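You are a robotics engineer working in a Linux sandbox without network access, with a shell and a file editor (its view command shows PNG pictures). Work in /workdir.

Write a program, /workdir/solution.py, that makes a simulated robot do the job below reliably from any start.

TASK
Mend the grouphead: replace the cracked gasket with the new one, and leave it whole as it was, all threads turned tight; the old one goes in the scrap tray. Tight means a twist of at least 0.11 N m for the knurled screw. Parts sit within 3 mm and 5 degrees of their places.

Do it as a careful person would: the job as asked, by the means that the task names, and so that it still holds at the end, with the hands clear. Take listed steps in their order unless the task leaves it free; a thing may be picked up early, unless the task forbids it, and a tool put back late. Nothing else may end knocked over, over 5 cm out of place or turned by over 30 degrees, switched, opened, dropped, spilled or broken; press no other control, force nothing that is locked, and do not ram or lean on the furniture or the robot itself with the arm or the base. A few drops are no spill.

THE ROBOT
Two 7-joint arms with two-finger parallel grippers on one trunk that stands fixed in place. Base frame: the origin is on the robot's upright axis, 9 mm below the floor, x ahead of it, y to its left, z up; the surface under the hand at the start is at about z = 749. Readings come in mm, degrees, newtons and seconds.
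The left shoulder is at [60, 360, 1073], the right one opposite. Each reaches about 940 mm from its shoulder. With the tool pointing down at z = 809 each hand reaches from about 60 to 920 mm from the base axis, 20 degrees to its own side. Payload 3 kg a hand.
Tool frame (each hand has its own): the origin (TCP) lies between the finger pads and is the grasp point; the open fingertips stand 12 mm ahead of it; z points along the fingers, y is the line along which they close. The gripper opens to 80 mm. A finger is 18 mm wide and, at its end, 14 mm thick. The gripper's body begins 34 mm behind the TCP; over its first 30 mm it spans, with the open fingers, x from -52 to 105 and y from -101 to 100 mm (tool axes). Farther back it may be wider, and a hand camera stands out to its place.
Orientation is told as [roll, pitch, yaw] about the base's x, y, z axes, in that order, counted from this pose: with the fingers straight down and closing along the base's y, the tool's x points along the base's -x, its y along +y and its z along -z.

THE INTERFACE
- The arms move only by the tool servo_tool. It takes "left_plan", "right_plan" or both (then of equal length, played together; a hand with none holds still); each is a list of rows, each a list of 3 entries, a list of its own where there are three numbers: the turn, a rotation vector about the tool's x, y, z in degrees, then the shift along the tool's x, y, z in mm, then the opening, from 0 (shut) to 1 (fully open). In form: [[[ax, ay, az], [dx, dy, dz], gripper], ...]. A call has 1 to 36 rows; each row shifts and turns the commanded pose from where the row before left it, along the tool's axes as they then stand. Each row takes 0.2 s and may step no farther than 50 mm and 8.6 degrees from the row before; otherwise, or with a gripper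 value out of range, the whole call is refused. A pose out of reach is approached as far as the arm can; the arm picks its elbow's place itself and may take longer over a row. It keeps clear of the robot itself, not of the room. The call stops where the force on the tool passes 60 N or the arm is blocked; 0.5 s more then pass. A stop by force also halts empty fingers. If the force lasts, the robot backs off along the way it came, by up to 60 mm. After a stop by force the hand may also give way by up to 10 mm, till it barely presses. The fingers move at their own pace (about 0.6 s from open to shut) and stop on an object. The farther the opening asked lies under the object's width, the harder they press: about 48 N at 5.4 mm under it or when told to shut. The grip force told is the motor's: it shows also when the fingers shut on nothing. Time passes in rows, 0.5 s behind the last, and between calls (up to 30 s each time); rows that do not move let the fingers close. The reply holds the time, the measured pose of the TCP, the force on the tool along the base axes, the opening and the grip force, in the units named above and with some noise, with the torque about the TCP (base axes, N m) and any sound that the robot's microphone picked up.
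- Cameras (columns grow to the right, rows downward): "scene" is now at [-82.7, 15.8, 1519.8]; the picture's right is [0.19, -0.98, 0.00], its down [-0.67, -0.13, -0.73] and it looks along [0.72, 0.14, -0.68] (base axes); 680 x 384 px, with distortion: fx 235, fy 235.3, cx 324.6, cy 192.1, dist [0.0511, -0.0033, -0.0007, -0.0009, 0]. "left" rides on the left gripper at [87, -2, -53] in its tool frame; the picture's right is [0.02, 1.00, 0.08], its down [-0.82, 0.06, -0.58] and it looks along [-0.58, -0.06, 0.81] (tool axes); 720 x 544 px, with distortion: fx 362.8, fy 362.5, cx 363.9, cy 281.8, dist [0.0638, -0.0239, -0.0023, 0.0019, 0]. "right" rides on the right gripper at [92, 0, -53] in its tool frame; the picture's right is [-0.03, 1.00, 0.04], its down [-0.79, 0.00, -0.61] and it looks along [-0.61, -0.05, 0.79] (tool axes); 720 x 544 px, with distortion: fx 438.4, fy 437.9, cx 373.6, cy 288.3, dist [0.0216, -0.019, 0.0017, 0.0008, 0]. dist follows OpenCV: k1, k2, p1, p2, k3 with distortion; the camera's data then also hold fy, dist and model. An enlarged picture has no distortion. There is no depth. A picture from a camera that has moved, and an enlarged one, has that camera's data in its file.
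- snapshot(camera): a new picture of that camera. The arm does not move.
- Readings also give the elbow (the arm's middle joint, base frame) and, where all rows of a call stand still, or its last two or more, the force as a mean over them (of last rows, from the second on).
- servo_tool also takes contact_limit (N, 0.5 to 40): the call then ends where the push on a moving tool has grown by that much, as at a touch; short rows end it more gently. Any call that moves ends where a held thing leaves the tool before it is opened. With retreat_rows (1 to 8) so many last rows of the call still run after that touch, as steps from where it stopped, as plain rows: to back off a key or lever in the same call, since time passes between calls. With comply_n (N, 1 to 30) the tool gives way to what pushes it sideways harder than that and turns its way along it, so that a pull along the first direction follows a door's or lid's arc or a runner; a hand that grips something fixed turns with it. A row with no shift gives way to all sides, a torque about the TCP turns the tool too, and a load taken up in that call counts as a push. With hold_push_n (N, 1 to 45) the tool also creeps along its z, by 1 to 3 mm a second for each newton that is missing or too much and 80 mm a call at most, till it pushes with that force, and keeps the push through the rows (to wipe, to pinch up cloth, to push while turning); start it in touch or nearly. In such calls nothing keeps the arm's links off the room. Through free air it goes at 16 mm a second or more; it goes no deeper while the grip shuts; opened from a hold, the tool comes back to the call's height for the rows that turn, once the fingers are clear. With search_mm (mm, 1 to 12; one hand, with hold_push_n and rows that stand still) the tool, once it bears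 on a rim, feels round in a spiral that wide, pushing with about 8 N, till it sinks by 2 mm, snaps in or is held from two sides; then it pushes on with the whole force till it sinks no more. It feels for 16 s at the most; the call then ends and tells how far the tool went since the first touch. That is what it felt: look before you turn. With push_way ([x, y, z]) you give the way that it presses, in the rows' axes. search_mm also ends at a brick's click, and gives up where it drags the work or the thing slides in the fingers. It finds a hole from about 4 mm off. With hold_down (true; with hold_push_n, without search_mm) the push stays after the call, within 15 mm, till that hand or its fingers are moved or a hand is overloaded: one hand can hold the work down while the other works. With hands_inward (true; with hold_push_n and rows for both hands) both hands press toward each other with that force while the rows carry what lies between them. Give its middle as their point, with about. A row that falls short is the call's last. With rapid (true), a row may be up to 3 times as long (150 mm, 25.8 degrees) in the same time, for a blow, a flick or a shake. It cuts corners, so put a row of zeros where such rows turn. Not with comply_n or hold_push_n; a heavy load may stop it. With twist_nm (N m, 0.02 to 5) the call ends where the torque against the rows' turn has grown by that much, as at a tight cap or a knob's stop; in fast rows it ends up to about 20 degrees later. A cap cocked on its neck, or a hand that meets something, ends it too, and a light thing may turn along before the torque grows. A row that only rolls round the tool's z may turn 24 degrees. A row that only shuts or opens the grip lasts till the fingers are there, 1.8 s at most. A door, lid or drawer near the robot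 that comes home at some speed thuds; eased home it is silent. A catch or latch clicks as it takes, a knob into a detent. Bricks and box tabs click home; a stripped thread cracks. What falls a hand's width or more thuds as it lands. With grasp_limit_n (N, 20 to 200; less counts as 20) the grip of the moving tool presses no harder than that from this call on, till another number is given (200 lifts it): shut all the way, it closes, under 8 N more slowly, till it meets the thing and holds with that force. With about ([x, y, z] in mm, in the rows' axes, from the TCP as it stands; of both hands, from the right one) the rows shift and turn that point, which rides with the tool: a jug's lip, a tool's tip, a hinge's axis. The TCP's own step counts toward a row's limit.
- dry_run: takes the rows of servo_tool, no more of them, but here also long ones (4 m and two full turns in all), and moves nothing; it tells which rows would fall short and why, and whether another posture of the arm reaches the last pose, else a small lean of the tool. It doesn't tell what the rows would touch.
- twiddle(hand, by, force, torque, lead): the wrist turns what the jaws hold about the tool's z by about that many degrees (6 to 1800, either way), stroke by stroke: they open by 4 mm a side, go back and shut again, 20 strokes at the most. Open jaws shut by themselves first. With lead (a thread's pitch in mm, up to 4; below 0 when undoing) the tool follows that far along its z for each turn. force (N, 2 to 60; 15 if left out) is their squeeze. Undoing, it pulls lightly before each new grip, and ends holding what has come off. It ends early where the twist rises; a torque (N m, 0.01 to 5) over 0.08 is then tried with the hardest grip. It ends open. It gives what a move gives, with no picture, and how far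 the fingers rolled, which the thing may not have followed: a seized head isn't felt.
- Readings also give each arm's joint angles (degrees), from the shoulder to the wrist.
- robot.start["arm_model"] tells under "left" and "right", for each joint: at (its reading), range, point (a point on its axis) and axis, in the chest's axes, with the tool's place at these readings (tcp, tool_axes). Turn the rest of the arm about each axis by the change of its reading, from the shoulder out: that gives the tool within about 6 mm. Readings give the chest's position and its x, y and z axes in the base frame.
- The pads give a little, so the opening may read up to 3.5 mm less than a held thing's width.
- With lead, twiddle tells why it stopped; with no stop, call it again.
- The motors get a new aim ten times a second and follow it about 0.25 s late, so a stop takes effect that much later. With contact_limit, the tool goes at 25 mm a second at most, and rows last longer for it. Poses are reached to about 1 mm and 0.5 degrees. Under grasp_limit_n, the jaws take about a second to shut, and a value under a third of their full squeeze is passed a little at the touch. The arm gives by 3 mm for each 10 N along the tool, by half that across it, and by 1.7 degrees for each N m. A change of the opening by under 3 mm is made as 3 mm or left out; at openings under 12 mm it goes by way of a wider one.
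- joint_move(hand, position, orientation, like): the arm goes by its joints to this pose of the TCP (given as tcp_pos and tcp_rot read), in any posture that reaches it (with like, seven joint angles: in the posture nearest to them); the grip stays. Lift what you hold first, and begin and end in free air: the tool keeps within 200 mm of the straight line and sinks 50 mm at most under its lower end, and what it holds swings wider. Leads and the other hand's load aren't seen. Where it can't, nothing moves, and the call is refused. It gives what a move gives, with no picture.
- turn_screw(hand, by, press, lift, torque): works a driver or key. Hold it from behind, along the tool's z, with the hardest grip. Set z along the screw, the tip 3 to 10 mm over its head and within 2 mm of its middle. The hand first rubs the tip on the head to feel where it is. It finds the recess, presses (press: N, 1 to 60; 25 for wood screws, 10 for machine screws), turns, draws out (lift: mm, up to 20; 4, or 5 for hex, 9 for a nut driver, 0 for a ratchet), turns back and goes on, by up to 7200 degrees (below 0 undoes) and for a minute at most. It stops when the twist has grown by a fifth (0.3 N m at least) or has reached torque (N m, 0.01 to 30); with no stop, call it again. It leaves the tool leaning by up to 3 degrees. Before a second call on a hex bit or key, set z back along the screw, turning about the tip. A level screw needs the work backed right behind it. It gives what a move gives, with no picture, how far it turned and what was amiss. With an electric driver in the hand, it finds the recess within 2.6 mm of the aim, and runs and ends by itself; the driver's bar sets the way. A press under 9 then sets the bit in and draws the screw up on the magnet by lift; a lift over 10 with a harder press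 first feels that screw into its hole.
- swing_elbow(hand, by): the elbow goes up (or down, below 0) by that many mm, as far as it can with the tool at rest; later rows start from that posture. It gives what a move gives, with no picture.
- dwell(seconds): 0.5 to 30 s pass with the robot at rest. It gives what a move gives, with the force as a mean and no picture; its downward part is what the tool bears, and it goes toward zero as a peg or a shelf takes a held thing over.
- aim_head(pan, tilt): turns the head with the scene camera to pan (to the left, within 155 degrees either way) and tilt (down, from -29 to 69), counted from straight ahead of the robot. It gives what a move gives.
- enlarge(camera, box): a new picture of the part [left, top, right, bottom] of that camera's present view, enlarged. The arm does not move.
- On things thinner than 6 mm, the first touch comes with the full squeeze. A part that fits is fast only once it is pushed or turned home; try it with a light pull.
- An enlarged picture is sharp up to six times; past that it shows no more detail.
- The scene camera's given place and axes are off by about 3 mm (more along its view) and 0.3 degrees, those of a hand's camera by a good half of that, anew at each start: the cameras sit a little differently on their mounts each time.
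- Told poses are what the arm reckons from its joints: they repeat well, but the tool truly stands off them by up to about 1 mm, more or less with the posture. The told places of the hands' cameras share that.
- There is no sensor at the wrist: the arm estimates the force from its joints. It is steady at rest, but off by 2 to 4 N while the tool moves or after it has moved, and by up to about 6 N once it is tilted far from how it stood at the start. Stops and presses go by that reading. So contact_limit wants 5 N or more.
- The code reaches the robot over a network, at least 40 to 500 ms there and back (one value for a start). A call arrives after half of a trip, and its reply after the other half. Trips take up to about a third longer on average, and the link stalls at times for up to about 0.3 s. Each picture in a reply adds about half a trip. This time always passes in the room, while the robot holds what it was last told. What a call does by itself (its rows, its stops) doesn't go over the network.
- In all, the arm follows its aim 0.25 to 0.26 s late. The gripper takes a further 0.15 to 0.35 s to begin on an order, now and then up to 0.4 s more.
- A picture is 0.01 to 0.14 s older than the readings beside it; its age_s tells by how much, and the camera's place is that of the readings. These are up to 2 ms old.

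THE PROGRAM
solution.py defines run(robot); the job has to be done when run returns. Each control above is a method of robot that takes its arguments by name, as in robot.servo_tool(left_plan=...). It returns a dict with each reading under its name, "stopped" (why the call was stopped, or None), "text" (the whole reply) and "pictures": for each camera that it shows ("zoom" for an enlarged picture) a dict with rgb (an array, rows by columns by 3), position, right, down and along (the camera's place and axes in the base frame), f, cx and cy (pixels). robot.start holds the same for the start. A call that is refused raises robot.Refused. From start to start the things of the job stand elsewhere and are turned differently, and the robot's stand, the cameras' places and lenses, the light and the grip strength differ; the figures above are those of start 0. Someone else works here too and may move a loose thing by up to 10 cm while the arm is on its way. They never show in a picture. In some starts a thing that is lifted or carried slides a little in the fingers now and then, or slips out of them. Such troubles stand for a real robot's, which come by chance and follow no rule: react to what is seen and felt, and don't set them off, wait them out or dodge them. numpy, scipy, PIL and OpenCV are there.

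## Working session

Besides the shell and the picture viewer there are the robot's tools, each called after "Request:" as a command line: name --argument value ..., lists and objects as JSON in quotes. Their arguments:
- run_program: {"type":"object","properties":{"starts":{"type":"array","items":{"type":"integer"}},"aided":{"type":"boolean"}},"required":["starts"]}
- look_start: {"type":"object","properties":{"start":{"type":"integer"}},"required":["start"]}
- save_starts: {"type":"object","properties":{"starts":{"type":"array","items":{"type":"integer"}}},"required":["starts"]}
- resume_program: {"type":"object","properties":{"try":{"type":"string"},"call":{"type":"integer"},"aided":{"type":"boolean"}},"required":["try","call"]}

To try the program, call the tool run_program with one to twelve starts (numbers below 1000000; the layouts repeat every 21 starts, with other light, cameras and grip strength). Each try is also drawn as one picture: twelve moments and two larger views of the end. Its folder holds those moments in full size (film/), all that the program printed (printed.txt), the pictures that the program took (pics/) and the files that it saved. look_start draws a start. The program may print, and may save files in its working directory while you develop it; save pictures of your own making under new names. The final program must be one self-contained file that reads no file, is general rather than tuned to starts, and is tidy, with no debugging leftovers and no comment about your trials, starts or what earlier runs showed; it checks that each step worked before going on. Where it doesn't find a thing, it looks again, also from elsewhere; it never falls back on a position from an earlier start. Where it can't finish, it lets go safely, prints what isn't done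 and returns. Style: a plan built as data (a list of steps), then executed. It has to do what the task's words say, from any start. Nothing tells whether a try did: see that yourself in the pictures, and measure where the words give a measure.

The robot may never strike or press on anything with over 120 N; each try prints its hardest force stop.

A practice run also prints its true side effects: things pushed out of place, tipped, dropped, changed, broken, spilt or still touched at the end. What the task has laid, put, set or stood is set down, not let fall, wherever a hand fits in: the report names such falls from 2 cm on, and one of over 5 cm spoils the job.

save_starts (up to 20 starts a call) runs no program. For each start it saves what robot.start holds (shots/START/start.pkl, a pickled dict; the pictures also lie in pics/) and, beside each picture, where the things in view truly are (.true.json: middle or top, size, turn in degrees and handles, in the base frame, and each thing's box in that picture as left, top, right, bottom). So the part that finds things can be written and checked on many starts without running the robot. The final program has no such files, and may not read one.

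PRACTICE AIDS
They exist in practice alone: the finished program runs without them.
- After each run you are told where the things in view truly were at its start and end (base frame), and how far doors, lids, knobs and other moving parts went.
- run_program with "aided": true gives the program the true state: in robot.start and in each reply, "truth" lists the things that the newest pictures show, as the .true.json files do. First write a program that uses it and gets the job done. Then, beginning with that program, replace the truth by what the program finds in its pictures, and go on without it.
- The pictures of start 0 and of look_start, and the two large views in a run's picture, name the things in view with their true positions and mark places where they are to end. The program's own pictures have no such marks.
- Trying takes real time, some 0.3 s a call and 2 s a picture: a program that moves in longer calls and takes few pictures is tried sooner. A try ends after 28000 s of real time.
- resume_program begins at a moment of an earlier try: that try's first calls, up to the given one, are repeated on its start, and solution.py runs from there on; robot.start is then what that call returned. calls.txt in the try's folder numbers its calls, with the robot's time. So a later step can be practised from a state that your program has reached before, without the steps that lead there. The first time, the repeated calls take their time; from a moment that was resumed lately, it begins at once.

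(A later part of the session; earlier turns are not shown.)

Request:
run_program --starts '[92001,92002,92003,92004,92005,92006,92007,92008,92009,92010,92011]'

```text
start 92001: the program ran to its end; ended at 1014 s after 343 calls; force stops 0; side effects: none; picture: runs/070_start92001/film.png
truly, at the start (base frame, mm): new gasket middle [834.0, -148.0, 753.0], turned 120.0 degrees; group screen middle [780.0, 74.0, 815.0], turned -81.0 degrees; knurled screw middle [780.0, 74.0, 823.0], turned -81.0 degrees; cracked gasket middle [780.0, 74.0, 802.0], turned -81.0 degrees; scrap tray top [725.0, 310.0, 753.0], turned -86.0 degrees; screw holder middle [655.0, -56.0, 774.0], turned -105.0 degrees; scrap tray middle [725.0, 310.0, 763.0], turned -86.0 degrees; returned grouphead middle [807.0, 79.0, 789.0], turned -81.0 degrees
truly, at the end (base frame, mm): new gasket middle [781.0, 74.0, 802.0], turned 167.0 degrees; group screen middle [781.0, 75.0, 815.0], turned -83.0 degrees; knurled screw middle [780.0, 74.0, 823.0], turned -81.0 degrees; cracked gasket middle [728.0, 307.0, 757.0], turned -40.0 degrees; scrap tray top [725.0, 310.0, 753.0], turned -86.0 degrees
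Done: find the grouphead.
Done: measure the grouphead.
Done: undo the knurled screw.
Done: stand the screw aside.
Done: lift off the screen.
Done: take out the cracked gasket.
Done: put the cracked gasket in the scrap tray.
Done: fit the new gasket.
Done: put back the screen.
Done: put back the screw.
Done: turn the screw tight.
Done: clear the hands.

start 92002: the program ran to its end; ended at 904 s after 337 calls; force stops 0; side effects: none; picture: runs/070_start92002/film.png
truly, at the start (base frame, mm): new gasket middle [782.0, -208.0, 741.0], turned 16.0 degrees; group screen middle [810.0, 168.0, 797.0], turned -83.0 degrees; knurled screw middle [810.0, 168.0, 804.0], turned -83.0 degrees; cracked gasket middle [810.0, 168.0, 786.0], turned -83.0 degrees; scrap tray top [744.0, 414.0, 741.0], turned -94.0 degrees; screw holder middle [735.0, -51.0, 744.0], turned -68.0 degrees; scrap tray middle [744.0, 414.0, 751.0], turned -94.0 degrees; returned grouphead middle [834.0, 171.0, 773.0], turned -83.0 degrees
truly, at the end (base frame, mm): new gasket middle [809.0, 170.0, 786.0], turned 10.0 degrees; group screen middle [810.0, 168.0, 797.0], turned -84.0 degrees; knurled screw middle [810.0, 169.0, 804.0], turned -62.0 degrees; cracked gasket middle [748.0, 412.0, 745.0], turned -50.0 degrees; scrap tray top [744.0, 414.0, 741.0], turned -94.0 degrees
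Done: find the grouphead.
Done: measure the grouphead.
Done: undo the knurled screw.
Done: stand the screw aside.
Done: lift off the screen.
Done: take out the cracked gasket.
Done: put the cracked gasket in the scrap tray.
Done: fit the new gasket.
Done: put back the screen.
Done: put back the screw.
Done: turn the screw tight.
Done: clear the hands.

start 92003: the program ran to its end; ended at 1129 s after 380 calls; force stops 0; side effects: none; picture: runs/070_start92003/film.png
truly, at the start (base frame, mm): 
truly, at the end (base frame, mm): new gasket middle [783.0, -9.0, 785.0], turned -45.0 degrees; group screen middle [783.0, -8.0, 797.0], turned -87.0 degrees; knurled screw middle [782.0, -8.0, 805.0], turned 38.0 degrees; cracked gasket middle [711.0, 254.0, 742.0], turned -48.0 degrees; scrap tray top [711.0, 248.0, 737.0], turned -67.0 degrees
Done: find the grouphead.
Done: measure the grouphead.
Done: undo the knurled screw.
Done: stand the screw aside.
Done: lift off the screen.
Done: take out the cracked gasket.
Done: put the cracked gasket in the scrap tray.
Done: fit the new gasket.
Done: put back the screen.
Done: put back the screw.
Done: turn the screw tight.
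Done: clear the hands.

start 92004: the program ran to its end; ended at 865 s after 325 calls; force stops 0; side effects: none; picture: runs/070_start92004/film.png
truly, at the start (base frame, mm): new gasket middle [733.0, -171.0, 753.0], turned 93.0 degrees; group screen middle [769.0, 89.0, 816.0], turned -78.0 degrees; knurled screw middle [769.0, 89.0, 825.0], turned -78.0 degrees; cracked gasket middle [769.0, 89.0, 803.0], turned -78.0 degrees; scrap tray top [719.0, 311.0, 753.0], turned -77.0 degrees; screw holder middle [671.0, -96.0, 757.0], turned -63.0 degrees; scrap tray middle [719.0, 311.0, 762.0], turned -77.0 degrees; returned grouphead middle [795.0, 95.0, 790.0], turned -78.0 degrees
truly, at the end (base frame, mm): new gasket middle [768.0, 89.0, 803.0], turned -56.0 degrees; group screen middle [768.0, 90.0, 816.0], turned -78.0 degrees; knurled screw middle [769.0, 90.0, 825.0], turned -1.0 degrees; cracked gasket middle [721.0, 308.0, 757.0], turned -32.0 degrees; scrap tray top [719.0, 311.0, 753.0], turned -77.0 degrees
Done: find the grouphead.
Done: measure the grouphead.
Done: undo the knurled screw.
Done: stand the screw aside.
Done: lift off the screen.
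Done: take out the cracked gasket.
Done: put the cracked gasket in the scrap tray.
Done: fit the new gasket.
Done: put back the screen.
Done: put back the screw.
Done: turn the screw tight.
Done: clear the hands.

start 92005: the program ran to its end; ended at 1056 s after 355 calls; force stops 0; side effects: none; picture: runs/070_start92005/film.png
truly, at the start (base frame, mm): new gasket middle [647.0, -290.0, 753.0], turned -68.0 degrees; group screen middle [775.0, -10.0, 816.0], turned -96.0 degrees; knurled screw middle [775.0, -10.0, 825.0], turned -96.0 degrees; cracked gasket middle [775.0, -10.0, 804.0], turned -96.0 degrees; scrap tray top [763.0, 245.0, 752.0], turned -77.0 degrees; screw holder middle [625.0, -165.0, 757.0], turned -40.0 degrees; scrap tray middle [763.0, 245.0, 762.0], turned -77.0 degrees
truly, at the end (base frame, mm): new gasket middle [774.0, -11.0, 804.0], turned -74.0 degrees; group screen middle [775.0, -9.0, 816.0], turned -97.0 degrees; knurled screw middle [775.0, -10.0, 825.0], turned -13.0 degrees; cracked gasket middle [767.0, 251.0, 757.0], turned -77.0 degrees; scrap tray top [763.0, 245.0, 752.0], turned -77.0 degrees
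Done: find the grouphead.
Done: measure the grouphead.
Done: undo the knurled screw.
Done: stand the screw aside.
Done: lift off the screen.
Done: take out the cracked gasket.
Done: put the cracked gasket in the scrap tray.
Done: fit the new gasket.
Done: put back the screen.
Done: put back the screw.
Done: turn the screw tight.
Done: clear the hands.

start 92006: the program ran to its end; ended at 959 s after 336 calls; force stops 0; side effects: none; picture: runs/070_start92006/film.png
truly, at the start (base frame, mm): new gasket middle [857.0, -161.0, 747.0], turned 165.0 degrees; group screen middle [791.0, 78.0, 808.0], turned -83.0 degrees; knurled screw middle [791.0, 78.0, 816.0], turned -83.0 degrees; cracked gasket middle [791.0, 78.0, 796.0], turned -83.0 degrees; scrap tray top [754.0, 337.0, 747.0], turned -77.0 degrees; screw holder middle [711.0, -117.0, 751.0], turned -62.0 degrees; scrap tray middle [754.0, 337.0, 756.0], turned -77.0 degrees; returned grouphead middle [817.0, 81.0, 783.0], turned -83.0 degrees
truly, at the end (base frame, mm): new gasket middle [792.0, 78.0, 796.0], turned -167.0 degrees; group screen middle [791.0, 78.0, 808.0], turned -84.0 degrees; knurled screw middle [791.0, 78.0, 816.0], turned -14.0 degrees; cracked gasket middle [758.0, 334.0, 751.0], turned -32.0 degrees; scrap tray top [755.0, 337.0, 747.0], turned -77.0 degrees
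Done: find the grouphead.
Done: measure the grouphead.
Done: undo the knurled screw.
Done: stand the screw aside.
Done: lift off the screen.
Done: take out the cracked gasket.
Done: put the cracked gasket in the scrap tray.
Done: fit the new gasket.
Done: put back the screen.
Done: put back the screw.
Done: turn the screw tight.
Done: clear the hands.

start 92007: the program ran to its end; ended at 846 s after 331 calls; force stops 0; side effects: none; picture: runs/070_start92007/film.png
truly, at the start (base frame, mm): new gasket middle [813.0, -184.0, 748.0], turned -122.0 degrees; group screen middle [793.0, -33.0, 812.0], turned -90.0 degrees; knurled screw middle [793.0, -33.0, 820.0], turned -90.0 degrees; cracked gasket middle [793.0, -33.0, 799.0], turned -90.0 degrees; scrap tray top [775.0, 194.0, 748.0], turned -104.0 degrees; screw holder middle [700.0, -205.0, 752.0], turned -137.0 degrees; scrap tray middle [775.0, 194.0, 757.0], turned -104.0 degrees
truly, at the end (base frame, mm): new gasket middle [793.0, -33.0, 799.0], turned -165.0 degrees; group screen middle [792.0, -33.0, 812.0], turned -92.0 degrees; knurled screw middle [793.0, -33.0, 820.0], turned 162.0 degrees; cracked gasket middle [774.0, 198.0, 752.0], turned -21.0 degrees; scrap tray top [775.0, 194.0, 748.0], turned -104.0 degrees
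Done: find the grouphead.
Done: measure the grouphead.
Done: undo the knurled screw.
Done: stand the screw aside.
Done: lift off the screen.
Done: take out the cracked gasket.
Done: put the cracked gasket in the scrap tray.
Done: fit the new gasket.
Done: put back the screen.
Done: put back the screw.
Done: turn the screw tight.
Done: clear the hands.

start 92008: the program ran to its end; ended at 869 s after 342 calls; force stops 0; side effects: none; picture: runs/070_start92008/film.png
truly, at the start (base frame, mm): new gasket middle [825.0, -123.0, 745.0], turned 34.0 degrees; group screen middle [778.0, 88.0, 802.0], turned -79.0 degrees; knurled screw middle [778.0, 88.0, 810.0], turned -79.0 degrees; cracked gasket middle [778.0, 88.0, 790.0], turned -79.0 degrees; scrap tray top [722.0, 319.0, 745.0], turned -60.0 degrees; screw holder middle [676.0, -133.0, 748.0], turned -39.0 degrees; scrap tray middle [722.0, 319.0, 755.0], turned -60.0 degrees
truly, at the end (base frame, mm): new gasket middle [778.0, 87.0, 790.0], turned 72.0 degrees; group screen middle [778.0, 87.0, 802.0], turned -80.0 degrees; knurled screw middle [777.0, 88.0, 810.0], turned -2.0 degrees; cracked gasket middle [722.0, 316.0, 749.0], turned -105.0 degrees; scrap tray top [723.0, 318.0, 745.0], turned -60.0 degrees
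Done: find the grouphead.
Done: measure the grouphead.
Done: undo the knurled screw.
Done: stand the screw aside.
Done: lift off the screen.
Done: take out the cracked gasket.
Done: put the cracked gasket in the scrap tray.
Done: fit the new gasket.
Done: put back the screen.
Done: put back the screw.
Done: turn the screw tight.
Done: clear the hands.

start 92009: the program ran to its end; ended at 1017 s after 389 calls; force stops 0; side effects: none; picture: runs/070_start92009/film.png
truly, at the start (base frame, mm): new gasket middle [904.0, -218.0, 752.0], turned -131.0 degrees; group screen middle [790.0, -77.0, 813.0], turned -87.0 degrees; knurled screw middle [790.0, -77.0, 821.0], turned -87.0 degrees; cracked gasket middle [790.0, -77.0, 800.0], turned -87.0 degrees; scrap tray top [773.0, 160.0, 751.0], turned -98.0 degrees; screw holder middle [741.0, -265.0, 773.0], turned 111.0 degrees; scrap tray middle [773.0, 160.0, 760.0], turned -98.0 degrees
truly, at the end (base frame, mm): new gasket middle [790.0, -77.0, 800.0], turned -152.0 degrees; group screen middle [790.0, -76.0, 813.0], turned -73.0 degrees; knurled screw middle [790.0, -76.0, 821.0], turned 128.0 degrees; cracked gasket middle [770.0, 159.0, 755.0], turned -93.0 degrees; scrap tray top [774.0, 160.0, 751.0], turned -98.0 degrees
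Done: find the grouphead.
Done: measure the grouphead.
Done: undo the knurled screw.
Done: stand the screw aside.
Done: lift off the screen.
Done: take out the cracked gasket.
Done: put the cracked gasket in the scrap tray.
Done: fit the new gasket.
Done: put back the screen.
Done: put back the screw.
Done: turn the screw tight.
Done: clear the hands.

start 92010: the program ran to its end; ended at 1161 s after 475 calls; force stops 0; side effects: none; picture: runs/070_start92010/film.png
truly, at the start (base frame, mm): new gasket middle [865.0, -214.0, 750.0], turned -60.0 degrees; group screen middle [779.0, -74.0, 809.0], turned -81.0 degrees; knurled screw middle [779.0, -74.0, 816.0], turned -81.0 degrees; cracked gasket middle [779.0, -74.0, 797.0], turned -81.0 degrees; scrap tray top [711.0, 170.0, 749.0], turned -92.0 degrees; screw holder middle [753.0, -272.0, 770.0], turned 102.0 degrees; scrap tray middle [711.0, 170.0, 759.0], turned -92.0 degrees; returned grouphead middle [804.0, -71.0, 784.0], turned -81.0 degrees
truly, at the end (base frame, mm): new gasket middle [779.0, -75.0, 797.0], turned -82.0 degrees; group screen middle [779.0, -74.0, 809.0], turned -82.0 degrees; knurled screw middle [779.0, -74.0, 816.0], turned -180.0 degrees; cracked gasket middle [709.0, 167.0, 753.0], turned -85.0 degrees; scrap tray top [711.0, 170.0, 749.0], turned -92.0 degrees
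Done: find the grouphead.
Done: measure the grouphead.
Done: undo the knurled screw.
Done: stand the screw aside.
Done: lift off the screen.
Done: take out the cracked gasket.
Done: put the cracked gasket in the scrap tray.
Done: fit the new gasket.
Done: put back the screen.
Done: put back the screw.
Done: turn the screw tight.
Done: clear the hands.

start 92011: the program ran to its end; ended at 1040 s after 376 calls; force stops 0; side effects: bg old was dropped, not set down; picture: runs/070_start92011/film.png
truly, at the start (base frame, mm): new gasket middle [859.0, -396.0, 753.0], turned -179.0 degrees; group screen middle [781.0, -137.0, 812.0], turned -94.0 degrees; knurled screw middle [781.0, -137.0, 820.0], turned -94.0 degrees; cracked gasket middle [781.0, -137.0, 800.0], turned -94.0 degrees; scrap tray top [765.0, 110.0, 753.0], turned -93.0 degrees; scrap tray middle [765.0, 110.0, 762.0], turned -93.0 degrees; screw holder middle [694.0, -335.0, 757.0], turned -142.0 degrees; returned grouphead middle [806.0, -139.0, 787.0], turned -94.0 degrees
truly, at the end (base frame, mm): new gasket middle [780.0, -137.0, 800.0], turned 177.0 degrees; group screen middle [780.0, -136.0, 812.0], turned -95.0 degrees; knurled screw middle [780.0, -137.0, 820.0], turned 60.0 degrees; cracked gasket middle [752.0, 114.0, 757.0], turned 0.0 degrees; scrap tray top [764.0, 110.0, 753.0], turned -94.0 degrees; screw holder middle [694.0, -335.0, 757.0], turned -142.0 degrees
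Done: find the grouphead.
Done: measure the grouphead.
Done: undo the knurled screw.
Done: stand the screw aside.
Done: lift off the screen.
Done: take out the cracked gasket.
Done: put the cracked gasket in the scrap tray.
Done: fit the new gasket.
Done: put back the screen.
Done: put back the screw.
Done: turn the screw tight.
Done: clear the hands.
```

```bash
cd /workdir && ls && ls runs/070_start92011 && wc -l src/*.py solution.py && cmp solution.py old/sol_070_final.py
```

```text
build.sh
debug_tail.py
dev.py
exp.sh
exp_lib.py
lg.sh
lib0.py
m.png
mont.py
old
pics
runs
shots
sm.py
solution.py
src
start0
sub.py
t_dark.py
t_flip.py
t_head.py
t_head2.py
t_pick.py
t_red.py
t_screw.py
t_screw2.py
t_screw3.py
t_screw4.py
t_seat.py
t_twist.py
tab.py
tab2.py
vt.py
calls.txt
film
film.png
pics
printed.txt
solution.py
   217 src/10_base.py
   401 src/20_vision.py
   152 src/30_arm.py
   749 src/40_job.py
  1519 solution.py
  3038 total
```

```bash
cd /workdir && cat runs/070_start92011/printed.txt; cat runs/070_start92011/calls.txt | head -330 | cut -c1-150; ls runs/070_start92011/pics | grep png | tr '\n' ' '
```

```text
Done: find the grouphead.
Done: measure the grouphead.
Done: undo the knurled screw.
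Done: stand the screw aside.
Done: lift off the screen.
Done: take out the cracked gasket.
Done: put the cracked gasket in the scrap tray.
Done: fit the new gasket.
Done: put back the screen.
Done: put back the screw.
Done: turn the screw tight.
Done: clear the hands.
1 1.2 s dwell
2 1.6 s snapshot
3 3.1 s dwell
4 3.5 s snapshot
5 6.6 s servo_tool
6 9.1 s servo_tool
7 10.5 s aim_head
8 10.8 s snapshot
9 11.3 s enlarge
10 14.1 s joint_move
11 16.2 s servo_tool
12 16.5 s enlarge
13 18.6 s servo_tool
14 19.0 s enlarge
15 22.6 s servo_tool
16 23.0 s enlarge
17 26.8 s servo_tool
18 27.2 s enlarge
19 29.4 s servo_tool
20 32.2 s servo_tool
21 36.0 s servo_tool
22 37.1 s servo_tool
23 38.8 s servo_tool
24 39.2 s enlarge
25 40.7 s servo_tool
26 43.8 s servo_tool
27 45.7 s servo_tool
28 46.1 s enlarge
29 47.6 s servo_tool
30 53.7 s servo_tool
31 55.7 s servo_tool
32 56.0 s enlarge
33 57.5 s servo_tool
34 60.9 s servo_tool
35 62.9 s servo_tool
36 63.3 s enlarge
37 65.4 s servo_tool
38 65.7 s snapshot
39 70.3 s servo_tool
40 71.7 s aim_head
41 72.1 s snapshot
42 72.6 s enlarge
43 75.9 s joint_move
44 78.9 s servo_tool
45 80.8 s servo_tool
46 82.3 s servo_tool
47 85.3 s servo_tool
48 86.4 s servo_tool
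49 88.2 s servo_tool
50 89.9 s servo_tool
51 157.3 s twiddle
52 158.6 s servo_tool
53 166.1 s servo_tool
54 167.6 s servo_tool
55 169.1 s servo_tool
56 172.2 s servo_tool
57 173.2 s servo_tool
58 175.1 s servo_tool
59 176.8 s servo_tool
60 245.2 s twiddle
61 246.5 s servo_tool
62 253.9 s servo_tool
63 255.6 s servo_tool
64 257.2 s servo_tool
65 259.9 s servo_tool
66 261.0 s servo_tool
67 262.9 s servo_tool
68 264.6 s servo_tool
69 274.5 s twiddle
70 275.8 s servo_tool
71 283.9 s servo_tool
72 285.1 s servo_tool
73 285.5 s enlarge
74 287.1 s servo_tool
75 289.3 s servo_tool
76 290.8 s servo_tool
77 292.4 s servo_tool
78 293.9 s servo_tool
79 300.2 s servo_tool
80 302.5 s servo_tool
81 302.8 s enlarge
82 310.3 s servo_tool
83 310.6 s enlarge
84 314.7 s servo_tool
85 315.1 s enlarge
86 323.4 s servo_tool
87 326.1 s servo_tool
88 327.5 s aim_head
89 327.9 s snapshot
90 328.4 s enlarge
91 331.7 s joint_move
92 334.5 s servo_tool
93 334.9 s enlarge
94 336.8 s servo_tool
95 338.6 s servo_tool
96 340.5 s servo_tool
97 343.3 s servo_tool
98 345.6 s servo_tool
99 346.9 s servo_tool
100 349.7 s servo_tool
101 352.0 s servo_tool
102 354.5 s servo_tool
103 356.1 s servo_tool
104 357.8 s servo_tool
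105 360.6 s servo_tool
106 364.6 s servo_tool
107 366.0 s aim_head
108 366.3 s snapshot
109 366.9 s enlarge
110 370.2 s joint_move
111 371.8 s servo_tool
112 374.3 s servo_tool
113 374.6 s enlarge
114 376.3 s servo_tool
115 379.8 s servo_tool
116 381.2 s aim_head
117 381.6 s snapshot
118 382.1 s enlarge
119 384.7 s joint_move
120 386.7 s servo_tool
121 387.1 s snapshot
122 388.4 s servo_tool
123 392.9 s servo_tool
124 395.8 s joint_move
125 400.1 s servo_tool
126 400.4 s enlarge
127 406.8 s servo_tool
128 407.1 s enlarge
129 410.3 s servo_tool
130 412.1 s servo_tool
131 414.4 s servo_tool
132 415.5 s servo_tool
133 420.7 s servo_tool
134 422.6 s servo_tool
135 424.1 s servo_tool
136 427.1 s servo_tool
137 428.6 s servo_tool
138 430.6 s servo_tool
139 432.4 s servo_tool
140 434.0 s servo_tool
141 435.7 s servo_tool
142 437.6 s servo_tool
143 439.6 s servo_tool
144 439.9 s enlarge
145 445.4 s servo_tool
146 445.8 s enlarge
147 447.0 s servo_tool
148 452.8 s servo_tool
149 454.2 s aim_head
150 454.5 s snapshot
151 455.1 s enlarge
152 458.3 s joint_move
153 460.9 s servo_tool
154 461.3 s snapshot
155 462.7 s servo_tool
156 466.5 s servo_tool
157 467.9 s aim_head
158 468.2 s snapshot
159 468.8 s enlarge
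160 472.1 s joint_move
161 473.9 s servo_tool
162 474.3 s snapshot
163 475.7 s servo_tool
164 476.0 s enlarge
165 477.3 s servo_tool
166 480.0 s servo_tool
167 484.5 s servo_tool
168 488.6 s servo_tool
169 489.7 s servo_tool
170 492.1 s servo_tool
171 493.4 s servo_tool
172 496.2 s servo_tool
173 498.5 s servo_tool
174 500.9 s servo_tool
175 502.4 s servo_tool
176 504.1 s servo_tool
177 506.2 s servo_tool
178 510.6 s servo_tool
179 512.0 s aim_head
180 512.4 s snapshot
181 512.9 s enlarge
182 516.2 s joint_move
183 518.1 s servo_tool
184 520.1 s servo_tool
185 520.5 s snapshot
186 522.0 s servo_tool
187 526.4 s servo_tool
188 529.5 s joint_move
189 533.1 s servo_tool
190 533.5 s enlarge
191 540.6 s servo_tool
192 541.0 s enlarge
193 542.7 s servo_tool
194 546.4 s servo_tool
195 547.7 s aim_head
196 548.1 s snapshot
197 548.7 s enlarge
198 552.2 s joint_move
199 554.7 s servo_tool
200 555.0 s snapshot
201 556.5 s servo_tool
202 556.9 s enlarge
203 560.6 s servo_tool
204 562.7 s servo_tool
205 567.2 s servo_tool
206 571.4 s servo_tool
207 572.5 s servo_tool
208 574.8 s servo_tool
209 577.3 s servo_tool
210 583.0 s servo_tool
211 584.4 s servo_tool
212 586.8 s servo_tool
213 588.3 s servo_tool
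214 589.9 s servo_tool
215 592.0 s servo_tool
216 595.7 s servo_tool
217 597.0 s aim_head
218 597.4 s snapshot
219 597.9 s enlarge
220 600.6 s joint_move
221 602.4 s servo_tool
222 604.5 s servo_tool
223 604.8 s snapshot
224 606.1 s servo_tool
225 606.5 s enlarge
226 608.0 s servo_tool
227 610.2 s servo_tool
228 614.9 s servo_tool
229 618.9 s servo_tool
230 620.0 s servo_tool
231 622.3 s servo_tool
232 624.8 s servo_tool
233 627.8 s servo_tool
234 628.3 s enlarge
235 630.0 s servo_tool
236 634.4 s servo_tool
237 636.0 s servo_tool
238 638.3 s servo_tool
239 641.0 s servo_tool
240 642.3 s servo_tool
241 644.0 s servo_tool
242 646.0 s servo_tool
243 646.4 s enlarge
244 648.5 s servo_tool
245 648.8 s enlarge
246 652.6 s servo_tool
247 653.0 s enlarge
248 659.2 s servo_tool
249 659.6 s enlarge
250 661.3 s servo_tool
251 665.8 s servo_tool
252 667.1 s aim_head
253 667.5 s snapshot
254 668.0 s enlarge
255 671.5 s joint_move
256 673.1 s servo_tool
257 673.5 s enlarge
258 676.1 s servo_tool
259 677.6 s servo_tool
260 681.7 s servo_tool
261 684.2 s servo_tool
262 686.5 s servo_tool
263 688.2 s servo_tool
264 690.9 s servo_tool
265 691.2 s enlarge
266 693.3 s servo_tool
267 695.8 s servo_tool
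268 697.3 s servo_tool
269 699.0 s servo_tool
270 700.3 s servo_tool
271 702.1 s servo_tool
272 703.9 s servo_tool
273 704.3 s enlarge
274 704.9 s enlarge
275 706.4 s servo_tool
276 710.8 s servo_tool
277 712.2 s aim_head
278 712.6 s snapshot
279 713.1 s enlarge
280 715.6 s joint_move
281 721.5 s servo_tool
282 721.8 s enlarge
283 729.4 s servo_tool
284 729.8 s enlarge
285 734.0 s servo_tool
286 734.4 s enlarge
287 744.0 s servo_tool
288 746.0 s servo_tool
289 749.8 s servo_tool
290 752.3 s servo_tool
291 754.6 s servo_tool
292 756.5 s servo_tool
293 759.8 s servo_tool
294 760.2 s enlarge
295 760.8 s enlarge
296 762.1 s servo_tool
297 763.8 s servo_tool
298 764.9 s servo_tool
299 766.0 s servo_tool
300 767.0 s servo_tool
301 770.4 s servo_tool
302 771.7 s servo_tool
303 773.2 s servo_tool
304 776.2 s servo_tool
305 777.8 s servo_tool
306 779.5 s servo_tool
307 781.1 s servo_tool
308 782.4 s servo_tool
309 784.8 s servo_tool
310 785.9 s servo_tool
311 788.2 s servo_tool
312 789.2 s servo_tool
313 790.9 s servo_tool
314 792.5 s servo_tool
315 856.1 s twiddle
316 857.4 s servo_tool
317 861.1 s servo_tool
318 862.8 s servo_tool
319 864.3 s servo_tool
320 867.2 s servo_tool
321 868.2 s servo_tool
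322 869.9 s servo_tool
323 871.6 s servo_tool
324 934.9 s twiddle
325 936.1 s servo_tool
326 939.8 s servo_tool
327 941.5 s servo_tool
328 943.1 s servo_tool
329 946.2 s servo_tool
330 947.2 s servo_tool
000_left.png 000_right.png 000_scene.png 002_left.png 004_right.png 009_scene.png 010_zoom.png 014_zoom.png 016_zoom.png 019_zoom.png 021_zoom.png 029_zoom.png 034_zoom.png 039_zoom.png 044_zoom.png 046_right.png 050_scene.png 051_zoom.png 090_zoom.png 099_zoom.png 102_zoom.png 104_zoom.png 109_scene.png 110_zoom.png 113_zoom.png 130_scene.png 131_zoom.png 135_zoom.png 139_scene.png 140_zoom.png 143_left.png 148_zoom.png 151_zoom.png 168_zoom.png 170_zoom.png 175_scene.png 176_zoom.png 179_left.png 183_scene.png 184_zoom.png 187_left.png 189_zoom.png 206_scene.png 207_zoom.png 211_left.png 216_zoom.png 219_zoom.png 223_scene.png 224_zoom.png 227_right.png 229_zoom.png 246_scene.png 247_zoom.png 251_right.png 253_zoom.png 262_zoom.png 272_zoom.png 274_zoom.png 276_zoom.png 278_zoom.png 283_scene.png 284_zoom.png 287_zoom.png 295_zoom.png 304_zoom.png 305_zoom.png 309_scene.png 310_zoom.png 313_zoom.png 315_zoom.png 317_zoom.png 326_zoom.png 327_zoom.png 
```

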